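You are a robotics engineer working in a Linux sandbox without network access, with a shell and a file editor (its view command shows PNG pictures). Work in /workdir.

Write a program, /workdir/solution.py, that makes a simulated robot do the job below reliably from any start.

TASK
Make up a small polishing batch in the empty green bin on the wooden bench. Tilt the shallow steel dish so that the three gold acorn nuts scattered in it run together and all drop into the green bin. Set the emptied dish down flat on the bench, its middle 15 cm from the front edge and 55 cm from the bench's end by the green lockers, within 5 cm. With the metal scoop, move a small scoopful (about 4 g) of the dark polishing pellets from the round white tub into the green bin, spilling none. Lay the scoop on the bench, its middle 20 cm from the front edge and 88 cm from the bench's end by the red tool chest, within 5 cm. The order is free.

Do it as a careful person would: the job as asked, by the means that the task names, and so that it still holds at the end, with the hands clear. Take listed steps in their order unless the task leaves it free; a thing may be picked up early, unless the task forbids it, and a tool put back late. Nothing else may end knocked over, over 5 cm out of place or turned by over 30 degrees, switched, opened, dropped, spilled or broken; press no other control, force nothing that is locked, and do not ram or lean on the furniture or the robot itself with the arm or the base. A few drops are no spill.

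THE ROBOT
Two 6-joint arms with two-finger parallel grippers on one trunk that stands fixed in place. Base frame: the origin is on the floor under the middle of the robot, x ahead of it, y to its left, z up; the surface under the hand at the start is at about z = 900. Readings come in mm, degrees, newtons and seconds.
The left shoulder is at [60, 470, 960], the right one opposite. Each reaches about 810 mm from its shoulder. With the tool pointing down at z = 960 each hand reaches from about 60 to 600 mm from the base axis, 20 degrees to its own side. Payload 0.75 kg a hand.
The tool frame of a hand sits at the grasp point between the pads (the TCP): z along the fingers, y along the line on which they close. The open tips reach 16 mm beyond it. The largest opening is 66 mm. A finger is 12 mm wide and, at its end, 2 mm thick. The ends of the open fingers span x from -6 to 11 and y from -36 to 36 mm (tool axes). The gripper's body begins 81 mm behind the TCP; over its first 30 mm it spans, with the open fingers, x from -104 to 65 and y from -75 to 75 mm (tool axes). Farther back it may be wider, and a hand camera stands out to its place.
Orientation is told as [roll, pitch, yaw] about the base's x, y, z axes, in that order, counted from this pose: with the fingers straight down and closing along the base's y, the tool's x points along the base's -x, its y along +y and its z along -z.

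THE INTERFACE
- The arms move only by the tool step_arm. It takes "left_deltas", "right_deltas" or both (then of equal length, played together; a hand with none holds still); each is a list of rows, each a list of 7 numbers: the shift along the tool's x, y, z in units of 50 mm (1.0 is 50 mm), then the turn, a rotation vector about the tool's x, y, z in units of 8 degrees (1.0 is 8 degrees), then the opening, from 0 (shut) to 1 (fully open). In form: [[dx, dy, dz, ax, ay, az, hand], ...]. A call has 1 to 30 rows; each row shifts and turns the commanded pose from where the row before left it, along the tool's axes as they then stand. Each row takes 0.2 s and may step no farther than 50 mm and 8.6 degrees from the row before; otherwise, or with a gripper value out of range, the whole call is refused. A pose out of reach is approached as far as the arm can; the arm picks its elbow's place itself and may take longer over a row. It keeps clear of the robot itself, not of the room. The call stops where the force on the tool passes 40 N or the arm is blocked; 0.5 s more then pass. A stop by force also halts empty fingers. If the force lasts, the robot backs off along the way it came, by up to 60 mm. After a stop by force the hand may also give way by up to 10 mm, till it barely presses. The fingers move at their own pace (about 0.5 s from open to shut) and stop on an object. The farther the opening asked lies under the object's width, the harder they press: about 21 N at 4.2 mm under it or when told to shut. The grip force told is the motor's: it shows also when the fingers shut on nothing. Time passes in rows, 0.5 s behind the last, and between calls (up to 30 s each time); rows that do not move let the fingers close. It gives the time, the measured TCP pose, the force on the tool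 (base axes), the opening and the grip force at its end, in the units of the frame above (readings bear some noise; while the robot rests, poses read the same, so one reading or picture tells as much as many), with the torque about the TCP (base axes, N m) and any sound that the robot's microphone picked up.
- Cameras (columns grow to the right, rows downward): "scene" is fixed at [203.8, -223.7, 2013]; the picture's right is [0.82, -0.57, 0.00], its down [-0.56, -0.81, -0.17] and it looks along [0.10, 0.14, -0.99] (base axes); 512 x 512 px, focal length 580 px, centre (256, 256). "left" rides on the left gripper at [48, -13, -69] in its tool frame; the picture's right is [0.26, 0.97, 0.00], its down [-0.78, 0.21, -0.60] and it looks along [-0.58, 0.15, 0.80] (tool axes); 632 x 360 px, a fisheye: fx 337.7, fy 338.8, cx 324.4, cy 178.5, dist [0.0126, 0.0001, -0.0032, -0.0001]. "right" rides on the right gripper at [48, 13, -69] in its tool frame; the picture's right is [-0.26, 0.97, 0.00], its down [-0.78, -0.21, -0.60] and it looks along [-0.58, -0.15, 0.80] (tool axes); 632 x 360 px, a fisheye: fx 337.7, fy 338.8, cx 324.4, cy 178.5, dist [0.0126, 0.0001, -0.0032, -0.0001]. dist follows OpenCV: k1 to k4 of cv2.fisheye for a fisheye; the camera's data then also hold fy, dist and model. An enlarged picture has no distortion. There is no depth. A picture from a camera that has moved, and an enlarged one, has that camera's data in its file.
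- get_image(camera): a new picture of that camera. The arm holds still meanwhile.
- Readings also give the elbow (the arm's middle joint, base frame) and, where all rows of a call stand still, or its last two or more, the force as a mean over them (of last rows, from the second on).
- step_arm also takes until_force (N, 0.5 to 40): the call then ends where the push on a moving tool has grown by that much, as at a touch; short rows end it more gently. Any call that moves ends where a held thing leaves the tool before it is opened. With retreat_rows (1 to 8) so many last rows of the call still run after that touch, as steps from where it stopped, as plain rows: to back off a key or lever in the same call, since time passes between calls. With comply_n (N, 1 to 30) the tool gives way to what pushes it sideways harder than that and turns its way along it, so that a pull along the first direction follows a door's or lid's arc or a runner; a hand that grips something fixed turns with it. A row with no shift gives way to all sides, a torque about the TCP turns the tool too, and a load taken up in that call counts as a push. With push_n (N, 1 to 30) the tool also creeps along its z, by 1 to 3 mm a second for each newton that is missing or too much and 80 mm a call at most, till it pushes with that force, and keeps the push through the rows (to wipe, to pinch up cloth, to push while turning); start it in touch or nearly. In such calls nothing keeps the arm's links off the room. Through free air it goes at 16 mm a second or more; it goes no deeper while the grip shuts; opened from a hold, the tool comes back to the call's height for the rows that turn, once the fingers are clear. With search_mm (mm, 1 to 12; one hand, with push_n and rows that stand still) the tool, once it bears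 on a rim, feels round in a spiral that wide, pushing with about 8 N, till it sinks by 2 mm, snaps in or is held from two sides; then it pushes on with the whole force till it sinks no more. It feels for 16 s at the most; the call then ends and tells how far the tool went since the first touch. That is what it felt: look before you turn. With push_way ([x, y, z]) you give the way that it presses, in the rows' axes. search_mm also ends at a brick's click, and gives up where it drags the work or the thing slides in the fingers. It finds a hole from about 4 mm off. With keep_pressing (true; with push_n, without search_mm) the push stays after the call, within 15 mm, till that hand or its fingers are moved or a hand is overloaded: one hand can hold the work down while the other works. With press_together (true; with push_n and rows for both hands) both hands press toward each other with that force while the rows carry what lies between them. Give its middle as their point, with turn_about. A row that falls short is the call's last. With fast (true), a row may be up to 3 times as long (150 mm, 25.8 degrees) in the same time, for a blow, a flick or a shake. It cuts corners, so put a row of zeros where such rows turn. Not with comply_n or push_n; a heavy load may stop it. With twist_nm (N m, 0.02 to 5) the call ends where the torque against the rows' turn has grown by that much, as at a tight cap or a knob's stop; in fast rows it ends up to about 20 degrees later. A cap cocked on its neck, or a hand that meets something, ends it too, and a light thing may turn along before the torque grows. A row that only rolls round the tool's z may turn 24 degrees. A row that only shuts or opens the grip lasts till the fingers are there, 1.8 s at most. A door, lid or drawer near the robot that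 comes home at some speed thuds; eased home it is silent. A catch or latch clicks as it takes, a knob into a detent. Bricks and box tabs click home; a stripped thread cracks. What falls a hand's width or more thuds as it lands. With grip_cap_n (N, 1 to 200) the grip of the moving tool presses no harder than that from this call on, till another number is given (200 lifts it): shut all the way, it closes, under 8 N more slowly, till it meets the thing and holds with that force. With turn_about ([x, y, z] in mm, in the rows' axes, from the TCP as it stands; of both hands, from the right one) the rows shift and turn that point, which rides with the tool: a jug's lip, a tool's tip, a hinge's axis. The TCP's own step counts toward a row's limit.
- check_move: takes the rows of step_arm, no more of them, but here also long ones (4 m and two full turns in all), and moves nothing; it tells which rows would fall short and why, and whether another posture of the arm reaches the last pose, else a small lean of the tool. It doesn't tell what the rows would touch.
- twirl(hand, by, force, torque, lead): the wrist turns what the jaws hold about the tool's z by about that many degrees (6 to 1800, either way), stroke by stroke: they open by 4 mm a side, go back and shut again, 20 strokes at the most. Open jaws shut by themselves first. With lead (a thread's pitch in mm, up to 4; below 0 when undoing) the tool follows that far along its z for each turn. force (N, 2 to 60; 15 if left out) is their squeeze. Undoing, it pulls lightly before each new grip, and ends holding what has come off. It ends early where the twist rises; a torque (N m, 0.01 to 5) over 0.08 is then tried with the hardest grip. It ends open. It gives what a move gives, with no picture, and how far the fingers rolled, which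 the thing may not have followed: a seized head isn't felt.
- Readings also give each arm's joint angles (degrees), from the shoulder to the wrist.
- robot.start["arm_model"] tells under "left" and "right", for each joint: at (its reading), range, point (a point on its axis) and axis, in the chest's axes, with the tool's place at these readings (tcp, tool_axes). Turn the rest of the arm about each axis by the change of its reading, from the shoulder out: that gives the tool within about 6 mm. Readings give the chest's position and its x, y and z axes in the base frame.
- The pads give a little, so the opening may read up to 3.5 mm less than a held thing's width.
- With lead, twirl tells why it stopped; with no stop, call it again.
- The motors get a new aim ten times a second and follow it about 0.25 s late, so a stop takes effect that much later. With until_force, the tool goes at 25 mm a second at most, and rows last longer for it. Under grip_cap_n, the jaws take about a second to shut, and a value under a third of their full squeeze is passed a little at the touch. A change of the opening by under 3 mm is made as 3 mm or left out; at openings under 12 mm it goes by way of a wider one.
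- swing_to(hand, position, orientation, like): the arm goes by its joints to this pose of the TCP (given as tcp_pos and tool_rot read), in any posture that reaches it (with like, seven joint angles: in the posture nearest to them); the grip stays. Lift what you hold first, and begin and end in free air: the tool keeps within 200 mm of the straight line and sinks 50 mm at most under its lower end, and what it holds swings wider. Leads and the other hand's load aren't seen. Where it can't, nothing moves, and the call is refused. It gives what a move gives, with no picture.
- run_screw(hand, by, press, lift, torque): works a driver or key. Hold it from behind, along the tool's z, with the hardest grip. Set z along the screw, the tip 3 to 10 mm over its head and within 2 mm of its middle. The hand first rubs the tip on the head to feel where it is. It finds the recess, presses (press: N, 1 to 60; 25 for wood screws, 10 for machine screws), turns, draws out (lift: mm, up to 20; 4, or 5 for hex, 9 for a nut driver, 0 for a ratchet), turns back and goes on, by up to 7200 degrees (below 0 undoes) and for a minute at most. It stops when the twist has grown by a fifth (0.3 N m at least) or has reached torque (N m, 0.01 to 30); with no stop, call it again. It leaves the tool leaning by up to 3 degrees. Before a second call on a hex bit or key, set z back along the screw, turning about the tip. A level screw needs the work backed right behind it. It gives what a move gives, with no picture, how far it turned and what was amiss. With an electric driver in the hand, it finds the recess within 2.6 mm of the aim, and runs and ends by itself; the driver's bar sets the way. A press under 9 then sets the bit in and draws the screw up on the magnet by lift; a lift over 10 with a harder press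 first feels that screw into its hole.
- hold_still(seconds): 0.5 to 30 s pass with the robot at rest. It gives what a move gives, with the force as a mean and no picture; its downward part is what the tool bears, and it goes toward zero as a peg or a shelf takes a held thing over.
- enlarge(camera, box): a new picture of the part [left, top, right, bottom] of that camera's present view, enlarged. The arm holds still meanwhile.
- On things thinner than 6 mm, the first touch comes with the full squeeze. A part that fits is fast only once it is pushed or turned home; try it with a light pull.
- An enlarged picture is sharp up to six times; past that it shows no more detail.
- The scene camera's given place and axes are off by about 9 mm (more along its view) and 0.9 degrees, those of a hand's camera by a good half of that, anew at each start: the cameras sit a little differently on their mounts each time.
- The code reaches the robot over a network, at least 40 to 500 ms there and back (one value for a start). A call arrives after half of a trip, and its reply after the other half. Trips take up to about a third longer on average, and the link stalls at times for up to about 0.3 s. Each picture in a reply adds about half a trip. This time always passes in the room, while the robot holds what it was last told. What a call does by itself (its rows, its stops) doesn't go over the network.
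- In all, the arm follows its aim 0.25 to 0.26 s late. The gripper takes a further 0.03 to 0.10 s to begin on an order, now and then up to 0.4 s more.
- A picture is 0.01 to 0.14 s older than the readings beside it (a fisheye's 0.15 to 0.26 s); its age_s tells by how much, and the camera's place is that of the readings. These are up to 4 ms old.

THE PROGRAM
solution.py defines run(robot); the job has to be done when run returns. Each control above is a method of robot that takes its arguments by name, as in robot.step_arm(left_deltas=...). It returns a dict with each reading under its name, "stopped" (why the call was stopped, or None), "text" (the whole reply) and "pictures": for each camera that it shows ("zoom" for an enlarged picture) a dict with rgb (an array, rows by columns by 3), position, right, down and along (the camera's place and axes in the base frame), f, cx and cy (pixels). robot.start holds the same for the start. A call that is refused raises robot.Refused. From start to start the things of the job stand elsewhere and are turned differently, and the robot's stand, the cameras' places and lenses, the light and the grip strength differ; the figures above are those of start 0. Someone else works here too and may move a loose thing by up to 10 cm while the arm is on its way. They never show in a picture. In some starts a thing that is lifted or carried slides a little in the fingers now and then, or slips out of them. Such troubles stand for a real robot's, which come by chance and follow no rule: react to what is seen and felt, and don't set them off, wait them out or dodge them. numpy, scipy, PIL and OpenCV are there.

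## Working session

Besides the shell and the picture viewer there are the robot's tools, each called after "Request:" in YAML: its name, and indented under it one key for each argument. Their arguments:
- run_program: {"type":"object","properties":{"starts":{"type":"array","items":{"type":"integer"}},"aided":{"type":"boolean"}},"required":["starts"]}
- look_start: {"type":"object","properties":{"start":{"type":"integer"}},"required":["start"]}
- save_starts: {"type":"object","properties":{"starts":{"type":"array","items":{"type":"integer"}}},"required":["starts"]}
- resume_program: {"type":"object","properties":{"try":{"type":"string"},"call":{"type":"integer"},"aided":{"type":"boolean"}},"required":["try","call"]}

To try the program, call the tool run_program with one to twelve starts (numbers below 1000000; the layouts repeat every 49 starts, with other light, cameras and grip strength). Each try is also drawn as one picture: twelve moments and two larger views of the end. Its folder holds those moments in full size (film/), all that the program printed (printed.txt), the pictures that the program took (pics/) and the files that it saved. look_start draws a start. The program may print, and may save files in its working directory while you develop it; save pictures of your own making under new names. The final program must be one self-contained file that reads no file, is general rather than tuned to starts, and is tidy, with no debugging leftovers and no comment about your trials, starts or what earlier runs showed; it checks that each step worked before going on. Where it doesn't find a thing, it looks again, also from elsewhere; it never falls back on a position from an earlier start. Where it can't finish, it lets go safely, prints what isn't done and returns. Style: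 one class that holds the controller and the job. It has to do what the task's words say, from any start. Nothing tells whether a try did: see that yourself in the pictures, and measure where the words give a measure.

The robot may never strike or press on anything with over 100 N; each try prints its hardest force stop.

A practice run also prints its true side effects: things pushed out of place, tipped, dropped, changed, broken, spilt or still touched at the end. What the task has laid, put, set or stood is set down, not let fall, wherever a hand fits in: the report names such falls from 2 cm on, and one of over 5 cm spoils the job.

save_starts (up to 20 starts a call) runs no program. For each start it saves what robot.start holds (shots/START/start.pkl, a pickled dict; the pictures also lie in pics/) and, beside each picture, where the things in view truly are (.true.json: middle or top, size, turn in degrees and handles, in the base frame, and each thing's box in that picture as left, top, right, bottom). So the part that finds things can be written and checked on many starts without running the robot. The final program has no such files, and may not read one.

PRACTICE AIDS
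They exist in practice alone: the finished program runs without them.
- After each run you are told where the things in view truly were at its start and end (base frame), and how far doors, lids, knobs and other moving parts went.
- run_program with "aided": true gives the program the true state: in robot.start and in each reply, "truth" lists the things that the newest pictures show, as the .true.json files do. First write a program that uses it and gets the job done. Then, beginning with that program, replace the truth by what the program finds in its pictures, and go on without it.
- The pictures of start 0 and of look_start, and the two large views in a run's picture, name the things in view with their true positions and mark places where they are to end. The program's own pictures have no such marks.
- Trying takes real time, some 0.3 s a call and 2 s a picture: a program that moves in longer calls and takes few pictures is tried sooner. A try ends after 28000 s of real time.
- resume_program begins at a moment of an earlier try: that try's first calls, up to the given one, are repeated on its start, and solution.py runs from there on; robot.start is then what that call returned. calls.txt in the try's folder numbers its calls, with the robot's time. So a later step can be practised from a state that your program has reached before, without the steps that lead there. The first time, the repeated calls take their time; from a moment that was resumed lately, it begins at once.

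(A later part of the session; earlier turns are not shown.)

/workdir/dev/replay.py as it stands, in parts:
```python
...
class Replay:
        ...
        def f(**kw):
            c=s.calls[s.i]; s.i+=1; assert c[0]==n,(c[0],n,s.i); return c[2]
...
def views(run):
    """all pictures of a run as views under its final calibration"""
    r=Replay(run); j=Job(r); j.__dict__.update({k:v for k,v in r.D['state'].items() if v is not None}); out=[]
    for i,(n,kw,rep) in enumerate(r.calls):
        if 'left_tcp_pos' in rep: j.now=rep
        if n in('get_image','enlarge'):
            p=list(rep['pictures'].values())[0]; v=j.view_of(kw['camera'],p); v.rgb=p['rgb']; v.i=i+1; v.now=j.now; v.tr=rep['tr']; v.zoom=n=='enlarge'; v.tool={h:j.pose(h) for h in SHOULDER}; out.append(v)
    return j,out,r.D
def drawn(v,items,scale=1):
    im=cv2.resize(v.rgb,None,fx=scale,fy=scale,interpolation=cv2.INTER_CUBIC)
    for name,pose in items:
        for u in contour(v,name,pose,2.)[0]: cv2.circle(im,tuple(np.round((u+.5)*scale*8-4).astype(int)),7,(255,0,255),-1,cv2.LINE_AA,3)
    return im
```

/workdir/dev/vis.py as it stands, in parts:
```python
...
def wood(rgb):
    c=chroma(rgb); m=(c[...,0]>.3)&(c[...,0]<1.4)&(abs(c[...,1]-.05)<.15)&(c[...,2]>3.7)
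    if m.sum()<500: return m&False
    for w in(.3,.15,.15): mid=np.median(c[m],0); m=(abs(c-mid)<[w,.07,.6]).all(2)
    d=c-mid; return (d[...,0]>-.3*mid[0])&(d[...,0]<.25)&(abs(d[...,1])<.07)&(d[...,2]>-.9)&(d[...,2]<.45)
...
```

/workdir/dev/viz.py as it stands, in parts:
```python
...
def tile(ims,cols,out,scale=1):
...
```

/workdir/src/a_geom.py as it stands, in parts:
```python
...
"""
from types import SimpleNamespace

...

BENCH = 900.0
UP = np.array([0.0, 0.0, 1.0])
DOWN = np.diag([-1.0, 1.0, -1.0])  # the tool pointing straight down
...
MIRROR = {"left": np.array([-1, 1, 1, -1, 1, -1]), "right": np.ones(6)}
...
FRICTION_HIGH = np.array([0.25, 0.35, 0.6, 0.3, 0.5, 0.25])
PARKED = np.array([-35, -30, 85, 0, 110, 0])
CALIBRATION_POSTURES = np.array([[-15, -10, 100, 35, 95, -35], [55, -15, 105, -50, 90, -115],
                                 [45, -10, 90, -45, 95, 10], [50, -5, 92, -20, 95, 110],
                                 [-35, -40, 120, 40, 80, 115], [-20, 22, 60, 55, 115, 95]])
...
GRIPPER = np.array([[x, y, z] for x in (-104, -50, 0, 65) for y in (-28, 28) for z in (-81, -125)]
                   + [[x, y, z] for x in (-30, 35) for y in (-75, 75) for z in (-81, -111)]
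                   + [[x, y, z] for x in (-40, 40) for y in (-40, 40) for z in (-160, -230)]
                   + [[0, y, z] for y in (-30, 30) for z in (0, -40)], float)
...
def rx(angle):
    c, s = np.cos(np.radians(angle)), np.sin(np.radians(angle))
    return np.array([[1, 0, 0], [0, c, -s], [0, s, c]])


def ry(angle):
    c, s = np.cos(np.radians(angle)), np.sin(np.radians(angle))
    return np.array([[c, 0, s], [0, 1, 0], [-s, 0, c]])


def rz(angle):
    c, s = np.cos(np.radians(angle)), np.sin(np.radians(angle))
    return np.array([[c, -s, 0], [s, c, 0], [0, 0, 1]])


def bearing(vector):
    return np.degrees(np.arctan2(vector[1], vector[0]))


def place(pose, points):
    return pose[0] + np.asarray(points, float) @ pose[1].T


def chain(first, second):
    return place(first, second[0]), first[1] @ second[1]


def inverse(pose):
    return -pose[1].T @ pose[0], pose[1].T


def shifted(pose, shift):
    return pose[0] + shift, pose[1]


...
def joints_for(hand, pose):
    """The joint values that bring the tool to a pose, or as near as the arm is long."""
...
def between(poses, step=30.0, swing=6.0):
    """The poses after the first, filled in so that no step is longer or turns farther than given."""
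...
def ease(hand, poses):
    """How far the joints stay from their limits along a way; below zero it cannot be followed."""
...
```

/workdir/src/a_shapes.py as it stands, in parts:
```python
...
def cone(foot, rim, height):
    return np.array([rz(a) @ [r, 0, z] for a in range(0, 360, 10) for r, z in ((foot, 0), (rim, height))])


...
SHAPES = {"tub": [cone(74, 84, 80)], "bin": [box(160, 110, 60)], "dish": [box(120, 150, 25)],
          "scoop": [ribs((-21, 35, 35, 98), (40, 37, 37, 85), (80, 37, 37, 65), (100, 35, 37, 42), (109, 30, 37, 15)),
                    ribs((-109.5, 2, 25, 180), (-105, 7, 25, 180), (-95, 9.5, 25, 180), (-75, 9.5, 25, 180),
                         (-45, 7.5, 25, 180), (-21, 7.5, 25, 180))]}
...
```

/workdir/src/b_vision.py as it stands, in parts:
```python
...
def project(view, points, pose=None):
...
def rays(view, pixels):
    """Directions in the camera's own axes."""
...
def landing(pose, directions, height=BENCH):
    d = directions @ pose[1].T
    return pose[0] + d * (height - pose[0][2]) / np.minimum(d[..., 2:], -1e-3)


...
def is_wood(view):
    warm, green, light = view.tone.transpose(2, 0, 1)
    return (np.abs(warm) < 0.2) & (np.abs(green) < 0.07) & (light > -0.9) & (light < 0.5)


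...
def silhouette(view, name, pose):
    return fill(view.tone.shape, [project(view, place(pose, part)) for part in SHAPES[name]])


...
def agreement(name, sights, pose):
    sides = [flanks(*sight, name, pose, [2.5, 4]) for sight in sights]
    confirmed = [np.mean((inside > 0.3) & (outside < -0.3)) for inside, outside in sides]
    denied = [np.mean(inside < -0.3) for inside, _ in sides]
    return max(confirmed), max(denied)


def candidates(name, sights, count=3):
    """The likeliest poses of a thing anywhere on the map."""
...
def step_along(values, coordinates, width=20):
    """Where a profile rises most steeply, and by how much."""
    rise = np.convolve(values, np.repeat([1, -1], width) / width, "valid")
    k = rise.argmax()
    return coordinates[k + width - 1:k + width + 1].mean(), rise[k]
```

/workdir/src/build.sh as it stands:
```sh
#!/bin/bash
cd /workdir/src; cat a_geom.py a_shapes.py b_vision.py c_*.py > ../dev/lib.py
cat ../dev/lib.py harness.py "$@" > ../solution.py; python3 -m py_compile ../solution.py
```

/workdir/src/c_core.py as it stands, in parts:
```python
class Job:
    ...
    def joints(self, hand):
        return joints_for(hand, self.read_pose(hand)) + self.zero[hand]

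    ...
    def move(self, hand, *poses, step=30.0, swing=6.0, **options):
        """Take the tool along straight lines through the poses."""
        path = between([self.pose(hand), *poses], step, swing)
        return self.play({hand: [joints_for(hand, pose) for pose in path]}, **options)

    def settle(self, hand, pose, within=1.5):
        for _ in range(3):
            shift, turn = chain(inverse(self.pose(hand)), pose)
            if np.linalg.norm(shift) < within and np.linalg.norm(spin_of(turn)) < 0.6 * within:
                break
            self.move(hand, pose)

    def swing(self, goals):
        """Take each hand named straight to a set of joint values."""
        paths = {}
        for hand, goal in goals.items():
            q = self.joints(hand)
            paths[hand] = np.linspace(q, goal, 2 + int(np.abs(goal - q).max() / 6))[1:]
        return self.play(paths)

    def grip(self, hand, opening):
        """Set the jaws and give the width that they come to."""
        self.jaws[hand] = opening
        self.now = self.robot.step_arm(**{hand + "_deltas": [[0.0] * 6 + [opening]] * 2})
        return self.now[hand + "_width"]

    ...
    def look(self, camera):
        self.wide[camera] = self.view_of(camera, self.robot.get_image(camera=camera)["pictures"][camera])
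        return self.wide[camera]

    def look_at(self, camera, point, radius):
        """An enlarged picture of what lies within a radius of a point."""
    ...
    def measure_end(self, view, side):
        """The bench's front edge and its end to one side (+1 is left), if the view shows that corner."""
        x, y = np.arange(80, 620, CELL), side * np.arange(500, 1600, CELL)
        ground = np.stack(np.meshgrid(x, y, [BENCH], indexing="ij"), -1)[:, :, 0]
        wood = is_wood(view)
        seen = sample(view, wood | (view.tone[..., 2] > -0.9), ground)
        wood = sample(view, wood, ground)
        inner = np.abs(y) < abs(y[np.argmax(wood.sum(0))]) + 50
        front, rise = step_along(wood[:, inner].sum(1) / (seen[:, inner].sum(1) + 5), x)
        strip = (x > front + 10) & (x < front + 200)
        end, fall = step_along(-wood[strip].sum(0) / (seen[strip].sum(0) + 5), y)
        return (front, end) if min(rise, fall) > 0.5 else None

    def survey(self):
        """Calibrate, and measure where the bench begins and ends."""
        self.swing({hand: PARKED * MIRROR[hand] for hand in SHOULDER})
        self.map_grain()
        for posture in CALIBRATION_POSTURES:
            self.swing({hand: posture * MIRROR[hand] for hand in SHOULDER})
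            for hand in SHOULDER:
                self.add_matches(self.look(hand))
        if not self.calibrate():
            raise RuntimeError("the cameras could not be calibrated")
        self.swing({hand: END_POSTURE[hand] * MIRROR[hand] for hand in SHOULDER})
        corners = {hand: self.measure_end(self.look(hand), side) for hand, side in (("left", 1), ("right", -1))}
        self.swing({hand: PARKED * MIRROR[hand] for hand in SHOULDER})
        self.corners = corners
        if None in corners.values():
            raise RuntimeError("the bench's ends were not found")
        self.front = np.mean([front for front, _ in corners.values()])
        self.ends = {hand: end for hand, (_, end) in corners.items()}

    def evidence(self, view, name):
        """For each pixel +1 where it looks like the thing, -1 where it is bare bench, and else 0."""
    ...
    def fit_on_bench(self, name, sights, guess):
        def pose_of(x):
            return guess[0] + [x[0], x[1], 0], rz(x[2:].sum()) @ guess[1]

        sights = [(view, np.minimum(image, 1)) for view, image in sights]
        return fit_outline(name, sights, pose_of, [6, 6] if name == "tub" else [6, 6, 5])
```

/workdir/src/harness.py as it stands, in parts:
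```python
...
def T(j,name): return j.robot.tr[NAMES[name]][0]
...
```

View /workdir/dev/m.png

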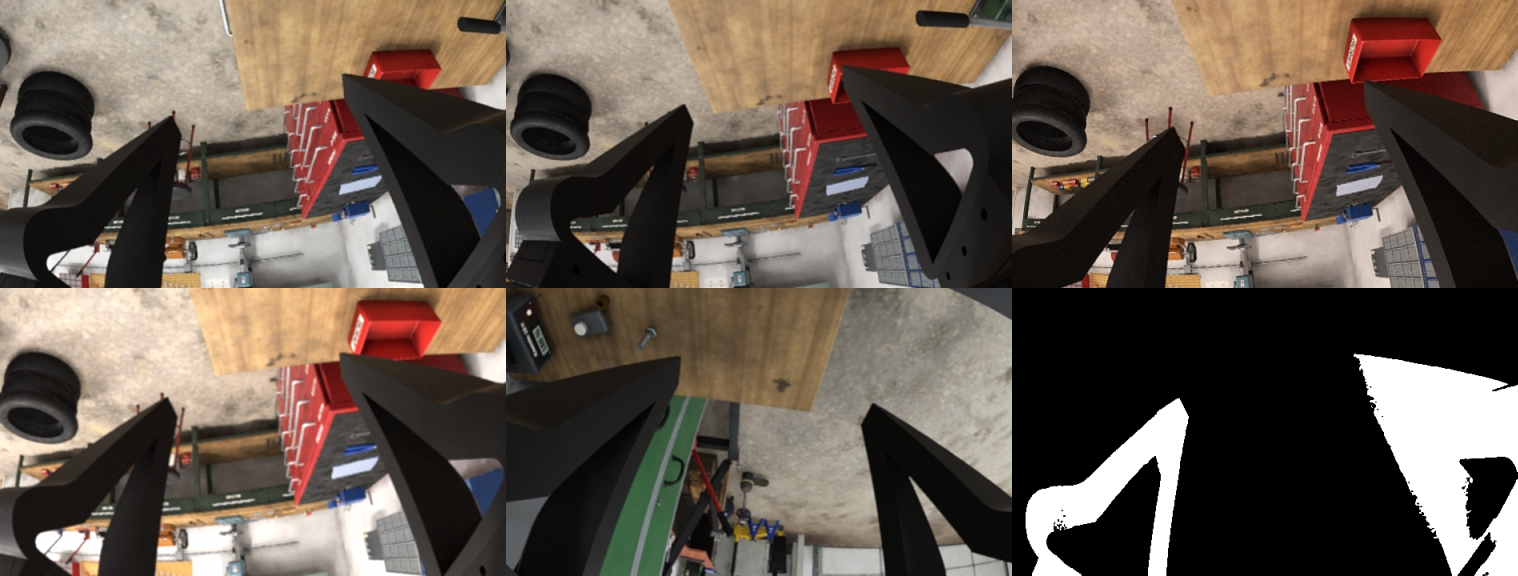

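```bash
cd /workdir/src; python3 - <<'E'
s=open('c_core.py').read()
a=s.index("        inner = np.abs(y)"); b=s.index("    def survey")
s=s[:a]+'''        corner = np.pad(np.full((40, 40), 1 / 1600, np.float32), ((40, 0), (0, 40)), constant_values=-1 / 4800)
        i, j = np.unravel_index(cv2.filter2D(wood, -1, corner).argmax(), wood.shape)
        along, across = np.s_[max(j - 60, 0):max(j - 5, 1)], np.s_[i + 5:i + 60]
        front, rise = step_along(wood[:, along].sum(1) / (seen[:, along].sum(1) + 3), x)
        end, fall = step_along(-wood[across].sum(0) / (seen[across].sum(0) + 3) * (np.abs(y) > abs(y[j]) - 100), y)
        return (front, end) if min(rise, fall) > 0.5 else None

'''+s[b:]
s=s.replace("        self.corners = corners\n","")
s+='''    def find(self, name, hands=()):
        """Look for a thing with the scene camera and the hands' cameras: where it was, then all over the bench."""
        known = self.things.pop(name, None)
        from_hands = [(view, self.evidence(view, name)) for view in map(self.look, hands)]
        for anew in (False, True)[known is None:]:
            if anew:
                view = self.look("scene")
                sights = [(view, self.evidence(view, name))] + from_hands
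                known, confirmed, denied = max((self.fit_on_bench(name, sights, guess)
                                                for guess in candidates(name, sights)),
                                               key=lambda fit: fit[1] - 3 * fit[2])
            view = self.look_at("scene", known[0], 160)
            pose, confirmed, denied = self.fit_on_bench(name, [(view, self.evidence(view, name))] + from_hands, known)
            self.quality = confirmed, denied
            if confirmed > 0.35 and denied < 0.12:
                self.things[name] = pose
                return pose
        return None

    def search(self, name, hand):
        """Find a thing with the given hand out of the way, if need be from several places."""
        self.park(hand)
        pose = self.find(name)
        for posture in CALIBRATION_POSTURES:
            if pose is None:
                self.swing({hand: posture * MIRROR[hand]})
                pose = self.find(name, [hand])
        if pose is None:
            raise RuntimeError(f"the {name} was not found")
        self.park(hand)
        return pose

    def free_space(self, *ignored):
        """A test whether points lie clear of all that the scene camera now sees on the bench."""
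        view = self.look("scene")
        rows, columns = np.mgrid[:len(view.tone), :view.tone.shape[1]]
        taken = ~is_wood(view) & (landing(view.pose, rays(view, np.dstack([columns, rows])))[..., 0] > self.front + 8)
        for name, pose in self.things.items():
            outline = silhouette(view, name, pose)
            taken = taken & (cv2.dilate(outline, np.ones((7, 7))) == 0) if name in ignored else taken | (outline > 0)
        taken = cv2.morphologyEx(taken.astype(np.uint8), cv2.MORPH_OPEN, np.ones((4, 4)))
        room = cv2.distanceTransform(1 - taken, cv2.DIST_L2, 3) * (view.pose[0][2] - BENCH) / view.focal[0]

        def clearance(points):
            pixels = np.clip(project(view, points), 0, len(room) - 1).astype(int)
            return np.maximum(room[pixels[:, 1], pixels[:, 0]], points[:, 2] - CLUTTER_TOP).min()

        return clearance

'''
s=s.replace('''    def grip(self''','''    def overhead(self, hand, pose):
        """The pose raised over the clutter, as far as the arm reaches."""
        raised = [shifted(pose, max(height - pose[0][2], 0) * UP) for height in (1110, 1070, 1030)]
        return next((high for high in raised if ease(hand, [pose, high]) > 3), pose)

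    def travel(self, hand, pose):
        """Take the empty hand up, across and down to a pose."""
        self.move(hand, self.overhead(hand, self.pose(hand)))
        self.swing({hand: joints_for(hand, self.overhead(hand, pose))})
        self.move(hand, pose)

    def park(self, hand):
        if np.abs(self.joints(hand) - PARKED * MIRROR[hand]).max() > 10:
            self.move(hand, self.overhead(hand, self.pose(hand)))
            self.swing({hand: PARKED * MIRROR[hand]})

    def grip(self''')
open('c_core.py','w').write(s)
s=open('a_geom.py').read()
s=s.replace("BENCH = 900.0\n","BENCH, CLUTTER_TOP = 900.0, 1040.0\n").replace("PARKED = np.array([-35,","PARKED = np.array([-55,")
open('a_geom.py','w').write(s)
E
cat > c_pick.py <<'E'
    # ---- taking up and setting down

    def holds(self, hand):
        return self.now[hand + "_width"] > 1.0 and self.now[hand + "_grip_force"] > 5

    def take(self, hand, name, grasp, back, opening):
        """Grip a thing that still stands where it was seen; the grasp is the tool's pose in the thing's frame."""
        seen = self.things[name]
        self.jaws[hand] = opening
        self.travel(hand, chain(seen, shifted(grasp, back + 60 * UP)))
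        now = self.find(name, [hand])
        if now is None or np.abs(place(now, SHAPES[name][0]) - place(seen, SHAPES[name][0])).max() > 9:
            return False
        self.things[name] = seen
        self.move(hand, chain(seen, shifted(grasp, back + 20 * UP)))
        self.settle(hand, chain(seen, shifted(grasp, back + 20 * UP)))
        if self.move(hand, chain(seen, shifted(grasp, back)), step=10):
            self.settle(hand, chain(seen, shifted(grasp, back)))
            self.move(hand, chain(seen, grasp), step=4)
            self.grip(hand, 0.0)
        if not self.holds(hand):
            self.release(hand, opening)
            return False
        self.held[name] = inverse(grasp)
        del self.things[name]
        return True

    def release(self, hand, opening):
        self.grip(hand, opening)
        pose = self.pose(hand)
        self.move(hand, shifted(pose, -6 * pose[1][:, 2]), shifted(pose, 60 * UP - 10 * pose[1][:, 2]), step=15)

    def tool_for(self, name, poses):
        return [chain(pose, inverse(self.held[name])) for pose in poses]

    def carry(self, hand, name, *poses, **options):
        """Take the held thing through poses; tells whether it got there in the hand."""
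        way = between([chain(self.pose(hand), self.held[name]), *poses], options.get("step", 30) * 0.8,
                      options.get("swing", 6))
        return self.move(hand, *self.tool_for(name, way), **options) and self.holds(hand)

    def set_down(self, hand, name, pose, opening):
        """Lower the held thing from just above a pose till the bench bears it, and let go."""
        if self.carry(hand, name, shifted(pose, 14 * UP), step=15):
            self.carry(hand, name, shifted(pose, -1 * UP), step=5, until_force=10)
        self.release(hand, opening)
        self.things[name] = pose

    # ---- the scoop

    def way_to(self, thing, grasp):
        return [chain(thing, shifted(grasp, shift)) for shift in (SCOOP_BACK + 60 * UP, SCOOP_BACK, 0)]

    def merit(self, hand, way, clearance):
        """The smaller of the joints' and the gripper's margins along a way."""
        return min(ease(hand, way), 2 * clearance(np.vstack([place(pose, GRIPPER) for pose in way])) - 16)

    def turn_scoop(self, clearance):
        """Lay the scoop where, and turned so that, the working grasp is easy."""
        scoop, body = self.things["scoop"], np.vstack(SHAPES["scoop"])[::3]
        disc = cone(115, 115, 70)
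        spots = [np.array([self.front + x, y, BENCH]) for x in (130, 160, 190) for y in range(-540, -290, 30)]
        spot = max(spots, key=lambda p: min(clearance(p + disc), 20) + 0.1 * p[0] - 0.05 * np.linalg.norm(p - scoop[0]))
        plans = []
        for heading in range(-60, 91, 30):
            working = self.merit("right", self.way_to((spot, rz(heading)), scoop_grasp(WORKING_LEAN)), clearance)
            turn = (heading - bearing(scoop[1][:, 0])) % 360
            for angle, lean, flip in product((turn, turn - 360), (30, 15, 0), (0, 180)):
                grasp = scoop_grasp(lean, flip)
                way = [shifted(scoop, 35 * UP)] + [(spot + 35 * UP, rz(angle * k / 6) @ scoop[1]) for k in range(7)]
                tool = self.way_to(scoop, grasp) + [chain(pose, grasp) for pose in way]
                if working > 5:
                    margin = min(working, self.merit("right", tool, clearance), 25)
                    plans.append((margin + (3 if lean else 0) - abs(angle) / 60, grasp, way))
        _, grasp, way = max(plans, key=lambda plan: plan[0])
        self.plan = _
        if self.take("right", "scoop", grasp, SCOOP_BACK, SCOOP_OPENING):
            self.carry("right", "scoop", *way, step=20)
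            self.set_down("right", "scoop", shifted(way[-1], -35 * UP), SCOOP_OPENING)

    def take_scoop(self):
        for _ in range(8):
            scoop = self.search("scoop", "right")
            clearance, grasp = self.free_space("scoop"), scoop_grasp(WORKING_LEAN)
            if self.merit("right", self.way_to(scoop, grasp), clearance) < 5:
                self.turn_scoop(clearance)
            elif self.take("right", "scoop", grasp, SCOOP_BACK, SCOOP_OPENING):
                return
        raise RuntimeError("the scoop could not be taken up")

E
cat >> a_shapes.py <<'E'
WORKING_LEAN, SCOOP_OPENING = 45, 0.55
SCOOP_BACK = np.array([-7.0, 0.0, 0.0])


def scoop_grasp(lean, flip=0):
    """The tool on the handle's neck, leaning back, with its fingertips against the bowl's back plate."""
    reach = 16 * np.sin(np.radians(lean)) + 6 * np.cos(np.radians(lean)) if lean else 17
    return np.array([-20.5 - reach, 0, 21.5]), ry(-lean) @ DOWN @ rz(flip)


E
sed -i 's/^from types import SimpleNamespace/from itertools import product\nfrom types import SimpleNamespace/' a_geom.py
cat > x2.py <<'E'
def experiment(j):
    j.survey(); print('misfit %.2f'%j.misfit,j.front,j.ends)
    for name in('tub','bin','dish'): j.find(name)
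    j.take_scoop(); h='right'; print('t',j.now['clock'],'w',j.now['right_width'],'plan',getattr(j,'plan',None))
    def rep(tag):
        t=T(j,'scoop'); e=chain(j.pose(h),j.held['scoop']); print(tag,'handle',(np.array(t['handles'][0])-e[0])@e[1],'centre',(np.array(t['centre'])-e[0])@e[1],'tilt',t['tilt'],end='; ')
    rep('grasp'); s=chain(j.pose(h),j.held['scoop']); j.carry(h,'scoop',shifted(s,60*UP),step=15); rep('lift'); j.look(h)
    cam=j.wide['scene'].pose[0]; g=np.array([j.front+150,min(j.things['tub'][0][1]-270,-400),BENCH]); p=g+(cam-g)*150/(cam[2]-BENCH)
    s=shifted(s,150*UP)
    def way(hd,sg): return [(p-rz(hd)@rx(r*sg)@[45,0,20],rz(hd)@rx(r*sg)) for r in(0,45,90)]
    hd,sg=max(product(range(-30,91,15),(1,-1)),key=lambda a:ease(h,j.tool_for('scoop',[s]+way(*a)))); print(hd,sg,ease(h,j.tool_for('scoop',[s]+way(hd,sg))))
    j.carry(h,'scoop',s)
    for w in way(hd,sg):
        j.carry(h,'scoop',w); j.look_at('scene',p,110); rep('view')
E
./build.sh x2.py
```

```text
(no output)
```

Request:
run_program:
  starts: [1,14,27,39,47,32]
  aided: true

```text
start 1: the program ran to its end; ended at 167 s after 128 calls; force stops 0; side effects: none; picture: runs/016_start1/film.png
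truly, at the start (base frame, mm): parts dish middle [470.0, 150.0, 912.0], turned 0.0 degrees; finished bin middle [452.0, 5.0, 930.0], turned -89.0 degrees; tarnished acorn nut middle [440.0, 170.0, 919.0], turned 0.0 degrees; tarnished acorn nut middle [470.0, 125.0, 919.0], turned 0.0 degrees; tarnished acorn nut middle [500.0, 170.0, 919.0], turned 0.0 degrees; main bench top top [730.0, -250.0, 900.0], turned -90.0 degrees; flour scoop middle [481.0, -399.0, 921.0], turned -105.0 degrees; tub of tumbling media middle [483.0, -163.0, 940.0], turned -170.0 degrees; idle screw middle [649.0, -400.0, 970.0], turned to 0.0 degrees (shut 0.0, open 180.0); carburettor top middle [700.0, -400.0, 1025.0], turned -90.0 degrees; relay drawer middle [490.0, 483.0, 767.0], slid to 0.0 (shut 0.0, open 304.0); bearing drawer middle [490.0, -494.0, 767.0], slid to 0.0 (shut 0.0, open 304.0); hex bolt middle [630.0, 650.0, 924.0], turned 17.0 degrees
truly, at the end (base frame, mm): parts dish middle [470.0, 150.0, 912.0], turned 0.0 degrees; finished bin middle [452.0, 5.0, 930.0], turned -89.0 degrees; tarnished acorn nut middle [440.0, 170.0, 919.0], turned 0.0 degrees; tarnished acorn nut middle [470.0, 125.0, 919.0], turned 0.0 degrees; tarnished acorn nut middle [500.0, 170.0, 919.0], turned 0.0 degrees; main bench top top [730.0, -250.0, 900.0], turned -90.0 degrees; flour scoop middle [406.0, -354.0, 921.0], turned -129.0 degrees; tub of tumbling media middle [483.0, -163.0, 940.0], turned -170.0 degrees; bearing drawer middle [490.0, -494.0, 767.0], slid to 0.0 (shut 0.0, open 304.0); idle screw middle [649.0, -400.0, 970.0], turned to 0.0 degrees (shut 0.0, open 180.0); carburettor top middle [700.0, -400.0, 1025.0], turned -90.0 degrees; carburettor middle [706.0,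 -400.0, 957.0], turned -90.0 degrees; choke knob middle [728.0, -438.0, 998.0], slid to -0.0 (shut 0.0, open 15.0); horn fuse middle [700.0, -564.0, 937.0], turned -90.0 degrees; lamp fuse middle [700.0, -610.0, 937.0], turned -90.0 degrees; fuse block middle [700.0, -610.0, 915.0], turned -90.0 degrees
truly, parts that move: idle screw turns from 0 (shut) to 180 (open) degrees: 0 at the start, 0 to 0 on the way, 0 at the end; relay drawer slides from 0 (shut) to 304 (open) mm: 0 at the start, 0 to 0 on the way, 0 at the end; bearing drawer slides from 0 (shut) to 304 (open) mm: 0 at the start, 0 to 0 on the way, 0 at the end; choke knob slides from 0 (shut) to 15 (open) mm: -0 at the start, -0 to -0 on the way, -0 at the end
misfit 0.91 327.0 {'left': np.float64(803.0), 'right': np.float64(-1303.0)}
Traceback (most recent call last):
  File "solution.py", line 754, in run
    try: experiment(j)
         ~~~~~~~~~~^^^
  File "solution.py", line 760, in experiment
    j.take_scoop(); h='right'; print('t',j.now['clock'],'w',j.now['right_width'],'plan',getattr(j,'plan',None))
    ~~~~~~~~~~~~^^
  File "solution.py", line 731, in take_scoop
    raise RuntimeError("the scoop could not be taken up")
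RuntimeError: the scoop could not be taken up

start 14: the program ran to its end; ended at 190 s after 133 calls; force stops 0; side effects: none; picture: runs/016_start14/film.png
truly, at the start (base frame, mm): parts dish middle [470.0, 150.0, 912.0], turned 0.0 degrees; finished bin middle [454.0, -27.0, 930.0], turned 84.0 degrees; tarnished acorn nut middle [440.0, 170.0, 919.0], turned 0.0 degrees; tarnished acorn nut middle [470.0, 125.0, 919.0], turned 0.0 degrees; tarnished acorn nut middle [500.0, 170.0, 919.0], turned 0.0 degrees; main bench top top [730.0, -250.0, 900.0], turned -90.0 degrees; flour scoop middle [544.0, -456.0, 921.0], turned -55.0 degrees; tub of tumbling media middle [428.0, -210.0, 940.0], turned -2.0 degrees; relay drawer middle [490.0, 483.0, 767.0], slid to 0.0 (shut 0.0, open 304.0); hex bolt middle [630.0, 650.0, 924.0], turned 17.0 degrees
truly, at the end (base frame, mm): parts dish middle [470.0, 150.0, 912.0], turned 0.0 degrees; finished bin middle [454.0, -27.0, 930.0], turned 84.0 degrees; tarnished acorn nut middle [440.0, 170.0, 919.0], turned 0.0 degrees; tarnished acorn nut middle [470.0, 125.0, 919.0], turned 0.0 degrees; tarnished acorn nut middle [500.0, 170.0, 919.0], turned 0.0 degrees; main bench top top [730.0, -250.0, 900.0], turned -90.0 degrees; flour scoop middle [544.0, -456.0, 921.0], turned -55.0 degrees; tub of tumbling media middle [428.0, -210.0, 940.0], turned -2.0 degrees; idle screw middle [649.0, -400.0, 970.0], turned to 0.0 degrees (shut 0.0, open 180.0); horn fuse middle [700.0, -564.0, 937.0], turned -90.0 degrees; carburettor middle [706.0, -400.0, 957.0], turned -90.0 degrees; carburettor top middle [700.0, -400.0, 1025.0], turned -90.0 degrees; choke knob middle [728.0, -438.0, 998.0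], slid to -0.0 (shut 0.0, open 15.0); lamp fuse middle [700.0, -610.0, 937.0], turned -90.0 degrees; fuse block middle [700.0, -610.0, 915.0], turned -90.0 degrees; cylinder head middle [688.0, -150.0, 947.0], turned -90.0 degrees
truly, parts that move: relay drawer slides from 0 (shut) to 304 (open) mm: 0 at the start, 0 to 0 on the way, 0 at the end; idle screw turns from 0 (shut) to 180 (open) degrees: 0 at the start, 0 to 0 on the way, 0 at the end; bearing drawer slides from 0 (shut) to 304 (open) mm: 0 at the start, 0 to 0 on the way, 0 at the end; choke knob slides from 0 (shut) to 15 (open) mm: -0 at the start, -0 to -0 on the way, -0 at the end
misfit 0.56 317.0 {'left': np.float64(801.0), 'right': np.float64(-1297.0)}
Traceback (most recent call last):
  File "solution.py", line 754, in run
    try: experiment(j)
         ~~~~~~~~~~^^^
  File "solution.py", line 760, in experiment
    j.take_scoop(); h='right'; print('t',j.now['clock'],'w',j.now['right_width'],'plan',getattr(j,'plan',None))
    ~~~~~~~~~~~~^^
  File "solution.py", line 731, in take_scoop
    raise RuntimeError("the scoop could not be taken up")
RuntimeError: the scoop could not be taken up

start 27: the program ran to its end; ended at 183 s after 134 calls; force stops 0; side effects: none; picture: runs/016_start27/film.png
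truly, at the start (base frame, mm): parts dish middle [370.0, 250.0, 912.0], turned 0.0 degrees; finished bin middle [399.0, 91.0, 930.0], turned 94.0 degrees; tarnished acorn nut middle [340.0, 270.0, 919.0], turned 0.0 degrees; tarnished acorn nut middle [370.0, 225.0, 919.0], turned 0.0 degrees; tarnished acorn nut middle [400.0, 270.0, 919.0], turned 0.0 degrees; main bench top top [630.0, -150.0, 900.0], turned -90.0 degrees; flour scoop middle [419.0, -347.0, 921.0], turned -62.0 degrees; tub of tumbling media middle [307.0, -92.0, 940.0], turned -6.0 degrees; idle screw middle [549.0, -300.0, 970.0], turned to 0.0 degrees (shut 0.0, open 180.0); used spark plug middle [590.0, 470.0, 944.0], turned 0.0 degrees; new spark plug middle [590.0, 510.0, 944.0], turned 0.0 degrees; sooty spark plug middle [590.0, 430.0, 944.0], turned 0.0 degrees; horn fuse middle [600.0, -464.0, 937.0], turned -90.0 degrees; carburettor top middle [600.0, -300.0, 1025.0], turned -90.0 degrees; lamp fuse middle [600.0, -510.0, 937.0], turned -90.0 degrees; fan fuse middle [600.0, -556.0, 937.0], turned -90.0 degrees
truly, at the end (base frame, mm): parts dish middle [370.0, 250.0, 912.0], turned 0.0 degrees; finished bin middle [399.0, 91.0, 930.0], turned 94.0 degrees; tarnished acorn nut middle [340.0, 270.0, 919.0], turned 0.0 degrees; tarnished acorn nut middle [370.0, 225.0, 919.0], turned 0.0 degrees; tarnished acorn nut middle [400.0, 270.0, 919.0], turned 0.0 degrees; main bench top top [630.0, -150.0, 900.0], turned -90.0 degrees; flour scoop middle [407.0, -359.0, 921.0], turned -90.0 degrees; tub of tumbling media middle [307.0, -92.0, 940.0], turned -6.0 degrees; idle screw middle [549.0, -300.0, 970.0], turned to 0.0 degrees (shut 0.0, open 180.0); horn fuse middle [600.0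, -464.0, 937.0], turned -90.0 degrees; bearing drawer middle [390.0, -394.0, 767.0], slid to 0.0 (shut 0.0, open 304.0); carburettor middle [606.0, -300.0, 957.0], turned -90.0 degrees; carburettor top middle [600.0, -300.0, 1025.0], turned -90.0 degrees; lamp fuse middle [600.0, -510.0, 937.0], turned -90.0 degrees; choke knob middle [628.0, -338.0, 998.0], slid to -0.0 (shut 0.0, open 15.0); fuse block middle [600.0, -510.0, 915.0], turned -90.0 degrees
truly, parts that move: idle screw turns from 0 (shut) to 180 (open) degrees: 0 at the start, 0 to 0 on the way, 0 at the end; choke knob slides from 0 (shut) to 15 (open) mm: -0 at the start, -0 to -0 on the way, -0 at the end; bearing drawer slides from 0 (shut) to 304 (open) mm: 0 at the start, 0 to 0 on the way, 0 at the end; remote button slides from 0 (shut) to 5 (open) mm: -0 at the start, -0 to -0 on the way, -0 at the end
misfit 0.56 283.0 {'left': np.float64(909.0), 'right': np.float64(-1207.0)}
Traceback (most recent call last):
  File "solution.py", line 754, in run
    try: experiment(j)
         ~~~~~~~~~~^^^
  File "solution.py", line 760, in experiment
    j.take_scoop(); h='right'; print('t',j.now['clock'],'w',j.now['right_width'],'plan',getattr(j,'plan',None))
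    ~~~~~~~~~~~~^^
  File "solution.py", line 731, in take_scoop
    raise RuntimeError("the scoop could not be taken up")
RuntimeError: the scoop could not be taken up

start 39: the program ran to its end; ended at 138 s after 128 calls; force stops 0; side effects: none; picture: runs/016_start39/film.png
truly, at the start (base frame, mm): parts dish middle [420.0, 250.0, 912.0], turned 0.0 degrees; finished bin middle [420.0, 80.0, 930.0], turned 90.0 degrees; tarnished acorn nut middle [390.0, 270.0, 919.0], turned 0.0 degrees; tarnished acorn nut middle [420.0, 225.0, 919.0], turned 0.0 degrees; tarnished acorn nut middle [450.0, 270.0, 919.0], turned 0.0 degrees; main bench top top [680.0, -150.0, 900.0], turned -90.0 degrees; flour scoop middle [437.0, -280.0, 921.0], turned -154.0 degrees; tub of tumbling media middle [420.0, -90.0, 940.0], turned 0.0 degrees; idle screw middle [599.0, -300.0, 970.0], turned to 0.0 degrees (shut 0.0, open 180.0); used spark plug middle [640.0, 470.0, 944.0], turned 0.0 degrees; new spark plug middle [640.0, 510.0, 944.0], turned 0.0 degrees; sooty spark plug middle [640.0, 430.0, 944.0], turned 0.0 degrees; horn fuse middle [650.0, -464.0, 937.0], turned -90.0 degrees; lamp fuse middle [650.0, -510.0, 937.0], turned -90.0 degrees; carburettor top middle [650.0, -300.0, 1025.0], turned -90.0 degrees; fan fuse middle [650.0, -556.0, 937.0], turned -90.0 degrees
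truly, at the end (base frame, mm): parts dish middle [420.0, 250.0, 912.0], turned 0.0 degrees; finished bin middle [420.0, 80.0, 930.0], turned 90.0 degrees; tarnished acorn nut middle [390.0, 270.0, 919.0], turned 0.0 degrees; tarnished acorn nut middle [420.0, 225.0, 919.0], turned 0.0 degrees; tarnished acorn nut middle [450.0, 270.0, 919.0], turned 0.0 degrees; main bench top top [680.0, -150.0, 900.0], turned -90.0 degrees; flour scoop middle [437.0, -280.0, 921.0], turned -154.0 degrees; tub of tumbling media middle [420.0, -90.0, 940.0], turned 0.0 degrees; idle screw middle [599.0, -300.0, 970.0], turned to 0.0 degrees (shut 0.0, open 180.0); bearing drawer middle [440.0, -394.0, 767.0], slid to 0.0 (shut 0.0, open 304.0); carburettor top middle [650.0, -300.0, 1025.0], turned -90.0 degrees; carburettor middle [656.0, -300.0, 957.0], turned -90.0 degrees; choke knob middle [678.0, -338.0, 998.0], slid to -0.0 (shut 0.0, open 15.0); horn fuse middle [650.0, -464.0, 937.0], turned -90.0 degrees; fuse block middle [650.0, -510.0, 915.0], turned -90.0 degrees; cylinder head middle [638.0, -50.0, 947.0], turned -90.0 degrees
truly, parts that move: idle screw turns from 0 (shut) to 180 (open) degrees: 0 at the start, 0 to 0 on the way, 0 at the end; bearing drawer slides from 0 (shut) to 304 (open) mm: 0 at the start, 0 to 0 on the way, 0 at the end; choke knob slides from 0 (shut) to 15 (open) mm: -0 at the start, -0 to -0 on the way, -0 at the end; fuse drawer slides from 0 (shut) to 304 (open) mm: 0 at the start, 0 to 0 on the way, 0 at the end
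misfit 0.63 274.0 {'left': np.float64(905.0), 'right': np.float64(-1203.0)}
Traceback (most recent call last):
  File "solution.py", line 754, in run
    try: experiment(j)
         ~~~~~~~~~~^^^
  File "solution.py", line 760, in experiment
    j.take_scoop(); h='right'; print('t',j.now['clock'],'w',j.now['right_width'],'plan',getattr(j,'plan',None))
    ~~~~~~~~~~~~^^
  File "solution.py", line 731, in take_scoop
    raise RuntimeError("the scoop could not be taken up")
RuntimeError: the scoop could not be taken up

start 47: the program ran to its end; ended at 173 s after 128 calls; force stops 0; side effects: none; picture: runs/016_start47/film.png
truly, at the start (base frame, mm): parts dish middle [420.0, 150.0, 912.0], turned 0.0 degrees; finished bin middle [420.0, -20.0, 930.0], turned 90.0 degrees; tarnished acorn nut middle [390.0, 170.0, 919.0], turned 0.0 degrees; tarnished acorn nut middle [420.0, 125.0, 919.0], turned 0.0 degrees; tarnished acorn nut middle [450.0, 170.0, 919.0], turned 0.0 degrees; main bench top top [680.0, -250.0, 900.0], turned -90.0 degrees; flour scoop middle [332.0, -429.0, 921.0], turned 101.0 degrees; tub of tumbling media middle [372.0, -183.0, 940.0], turned -5.0 degrees; new spark plug middle [640.0, 410.0, 944.0], turned 0.0 degrees; hex bolt middle [580.0, 650.0, 924.0], turned 17.0 degrees; relay drawer middle [440.0, 483.0, 767.0], slid to 0.0 (shut 0.0, open 304.0); used spark plug middle [640.0, 370.0, 944.0], turned 0.0 degrees; sooty spark plug middle [640.0, 330.0, 944.0], turned 0.0 degrees; fitted spark plug middle [650.0, -115.0, 1001.0], turned -90.0 degrees; spark plug rack middle [640.0, 350.0, 912.0], turned -90.0 degrees; idle screw middle [599.0, -400.0, 970.0], turned to 0.0 degrees (shut 0.0, open 180.0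)
truly, at the end (base frame, mm): parts dish middle [420.0, 150.0, 912.0], turned 0.0 degrees; finished bin middle [420.0, -20.0, 930.0], turned 90.0 degrees; tarnished acorn nut middle [390.0, 170.0, 919.0], turned 0.0 degrees; tarnished acorn nut middle [420.0, 125.0, 919.0], turned 0.0 degrees; tarnished acorn nut middle [450.0, 170.0, 919.0], turned 0.0 degrees; main bench top top [680.0, -250.0, 900.0], turned -90.0 degrees; flour scoop middle [332.0, -429.0, 921.0], turned 101.0 degrees; tub of tumbling media middle [372.0, -183.0, 940.0], turned -5.0 degrees; idle screw middle [599.0, -400.0, 970.0], turned to 0.0 degrees (shut 0.0, open 180.0); carburettor top middle [650.0, -400.0, 1025.0], turned -90.0 degrees; carburettor middle [656.0, -400.0, 957.0], turned -90.0 degrees; choke knob middle [678.0, -438.0, 998.0], slid to -0.0 (shut 0.0, open 15.0); fuse block middle [650.0, -610.0, 915.0], turned -90.0 degrees; cylinder head middle [638.0, -150.0, 947.0], turned -90.0 degrees; fitted spark plug middle [650.0, -115.0, 1001.0], turned -90.0 degrees
truly, parts that move: relay drawer slides from 0 (shut) to 304 (open) mm: 0 at the start, 0 to 0 on the way, 0 at the end; idle screw turns from 0 (shut) to 180 (open) degrees: 0 at the start, 0 to 0 on the way, 0 at the end; choke knob slides from 0 (shut) to 15 (open) mm: -0 at the start, -0 to -0 on the way, -0 at the end; bearing drawer slides from 0 (shut) to 304 (open) mm: 0 at the start, 0 to 0 on the way, 0 at the end
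misfit 0.43 284.0 {'left': np.float64(799.0), 'right': np.float64(-1299.0)}
Traceback (most recent call last):
  File "solution.py", line 754, in run
    try: experiment(j)
         ~~~~~~~~~~^^^
  File "solution.py", line 760, in experiment
    j.take_scoop(); h='right'; print('t',j.now['clock'],'w',j.now['right_width'],'plan',getattr(j,'plan',None))
    ~~~~~~~~~~~~^^
  File "solution.py", line 731, in take_scoop
    raise RuntimeError("the scoop could not be taken up")
RuntimeError: the scoop could not be taken up

start 32: the program ran to its end; ended at 76 s after 60 calls; force stops 0; side effects: none; picture: runs/016_start32/film.png
truly, at the start (base frame, mm): parts dish middle [370.0, 200.0, 912.0], turned 0.0 degrees; finished bin middle [370.0, 30.0, 930.0], turned 90.0 degrees; tarnished acorn nut middle [340.0, 220.0, 919.0], turned 0.0 degrees; tarnished acorn nut middle [370.0, 175.0, 919.0], turned 0.0 degrees; tarnished acorn nut middle [400.0, 220.0, 919.0], turned 0.0 degrees; flour scoop middle [390.0, -374.0, 921.0], turned 5.0 degrees; tub of tumbling media middle [390.0, -144.0, 940.0], turned 92.0 degrees; idle screw middle [549.0, -350.0, 970.0], turned to 0.0 degrees (shut 0.0, open 180.0); carburettor top middle [600.0, -350.0, 1025.0], turned -90.0 degrees; new spark plug middle [590.0, 460.0, 944.0], turned 0.0 degrees; used spark plug middle [590.0, 420.0, 944.0], turned 0.0 degrees; horn fuse middle [600.0, -514.0, 937.0], turned -90.0 degrees; sooty spark plug middle [590.0, 380.0, 944.0], turned 0.0 degrees; choke knob middle [628.0, -388.0, 998.0], slid to -0.0 (shut 0.0, open 15.0); lamp fuse middle [600.0, -560.0, 937.0], turned -90.0 degrees; spark plug rack middle [590.0, 400.0, 912.0], turned -90.0 degrees
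truly, at the end (base frame, mm): parts dish middle [370.0, 200.0, 912.0], turned 0.0 degrees; finished bin middle [370.0, 30.0, 930.0], turned 90.0 degrees; tarnished acorn nut middle [340.0, 220.0, 919.0], turned 0.0 degrees; tarnished acorn nut middle [370.0, 175.0, 919.0], turned 0.0 degrees; tarnished acorn nut middle [400.0, 220.0, 919.0], turned 0.0 degrees; main bench top top [630.0, -200.0, 900.0], turned -90.0 degrees; flour scoop middle [390.0, -374.0, 921.0], turned 5.0 degrees; tub of tumbling media middle [390.0, -144.0, 940.0], turned 92.0 degrees; carburettor top middle [600.0, -350.0, 1025.0], turned -90.0 degrees; idle screw middle [549.0, -350.0, 970.0], turned to 0.0 degrees (shut 0.0, open 180.0); choke knob middle [628.0, -388.0, 998.0], slid to -0.0 (shut 0.0, open 15.0); horn fuse middle [600.0, -514.0, 937.0], turned -90.0 degrees; lamp fuse middle [600.0, -560.0, 937.0], turned -90.0 degrees; carburettor middle [606.0, -350.0, 957.0], turned -90.0 degrees; fan fuse middle [600.0, -606.0, 937.0], turned -90.0 degrees; fuse block middle [600.0, -560.0, 915.0], turned -90.0 degrees
truly, parts that move: idle screw turns from 0 (shut) to 180 (open) degrees: 0 at the start, 0 to 0 on the way, 0 at the end; choke knob slides from 0 (shut) to 15 (open) mm: -0 at the start, -0 to -0 on the way, -0 at the end; remote button slides from 0 (shut) to 5 (open) mm: -0 at the start, -0 to -0 on the way, -0 at the end; relay drawer slides from 0 (shut) to 304 (open) mm: 0 at the start, 0 to 0 on the way, 0 at the end; bearing drawer slides from 0 (shut) to 304 (open) mm: 0 at the start, 0 to 0 on the way, 0 at the end
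misfit 0.50 231.0 {'left': np.float64(855.0), 'right': np.float64(-1245.0)}
Traceback (most recent call last):
  File "solution.py", line 760, in experiment
    j.take_scoop(); h='right'; print('t',j.now['clock'],'w',j.now['right_width'],'plan',getattr(j,'plan',None))
    ~~~~~~~~~~~~^^
  File "solution.py", line 725, in take_scoop
    scoop = self.search("scoop", "right")
  File "solution.py", line 622, in search
    raise RuntimeError(f"the {name} was not found")
RuntimeError: the scoop was not found
```

```bash
cd /workdir/dev; cat > r7.py <<'E'
from replay import *
import sys
ims=[]
for n in(39,14,27,1):
    j,V,D=views(f'016_start{n}'); k=[i for i,v in enumerate(V) if v.camera=='right' and v.tool['right'][0][2]<1000]
    if not k: print(n,'none'); continue
    v=V[k[0]]; z=V[k[0]+1]; pre=[u for u in V[:k[0]] if u.zoom][-1]; j.things.pop('scoop',None)
    S=[(pre,j.evidence(pre,'scoop'))]; p0=max((j.fit_on_bench('scoop',S,g) for g in candidates('scoop',S)),key=lambda f:f[1]-3*f[2])
    S=[(u,j.evidence(u,'scoop')) for u in(z,v)]; p1=j.fit_on_bench('scoop',S,p0[0])
    print(n,p0[0][0],bearing(p0[0][1][:,0]).round(1),np.round(p0[1:],2)*100,'->',p1[0][0],bearing(p1[0][1][:,0]).round(1),[np.round(agreement('scoop',[s],p1[0]),2)*100 for s in S],v.tr.get('flour scoop',[{}])[0].get('centre'))
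    ims+=[drawn(pre,[('scoop',p0[0])]),drawn(z,[('scoop',p0[0])]),drawn(v,[('scoop',p0[0])])]
tile(ims[:9],3,'m.png',.75)
E
python3 r7.py
```

```text
39 [ 429.2 -280.8  900. ] 28.4 [77.  0.] -> [ 429.6 -280.1  900. ] 28.1 [array([39.,  0.]), array([19., 19.])] [437.0, -280.0, 921.0]
14 [ 532.  -460.6  900. ] 124.8 [83.  0.] -> [ 532.2 -460.9  900. ] 125.1 [array([70.,  0.]), array([15., 21.])] [544.0, -456.0, 921.0]
27 [ 420.4 -343.9  900. ] 117.9 [76.  0.] -> [ 420.7 -344.2  900. ] 117.9 [array([63.,  0.]), array([42.,  9.])] [419.0, -347.0, 921.0]
1 [ 481.1 -397.9  900. ] 74.7 [72.  0.] -> [ 476.1 -399.9  900. ] 94.6 [array([ 1., 65.]), array([ 8., 24.])] [449.0, -379.0, 922.0]
```

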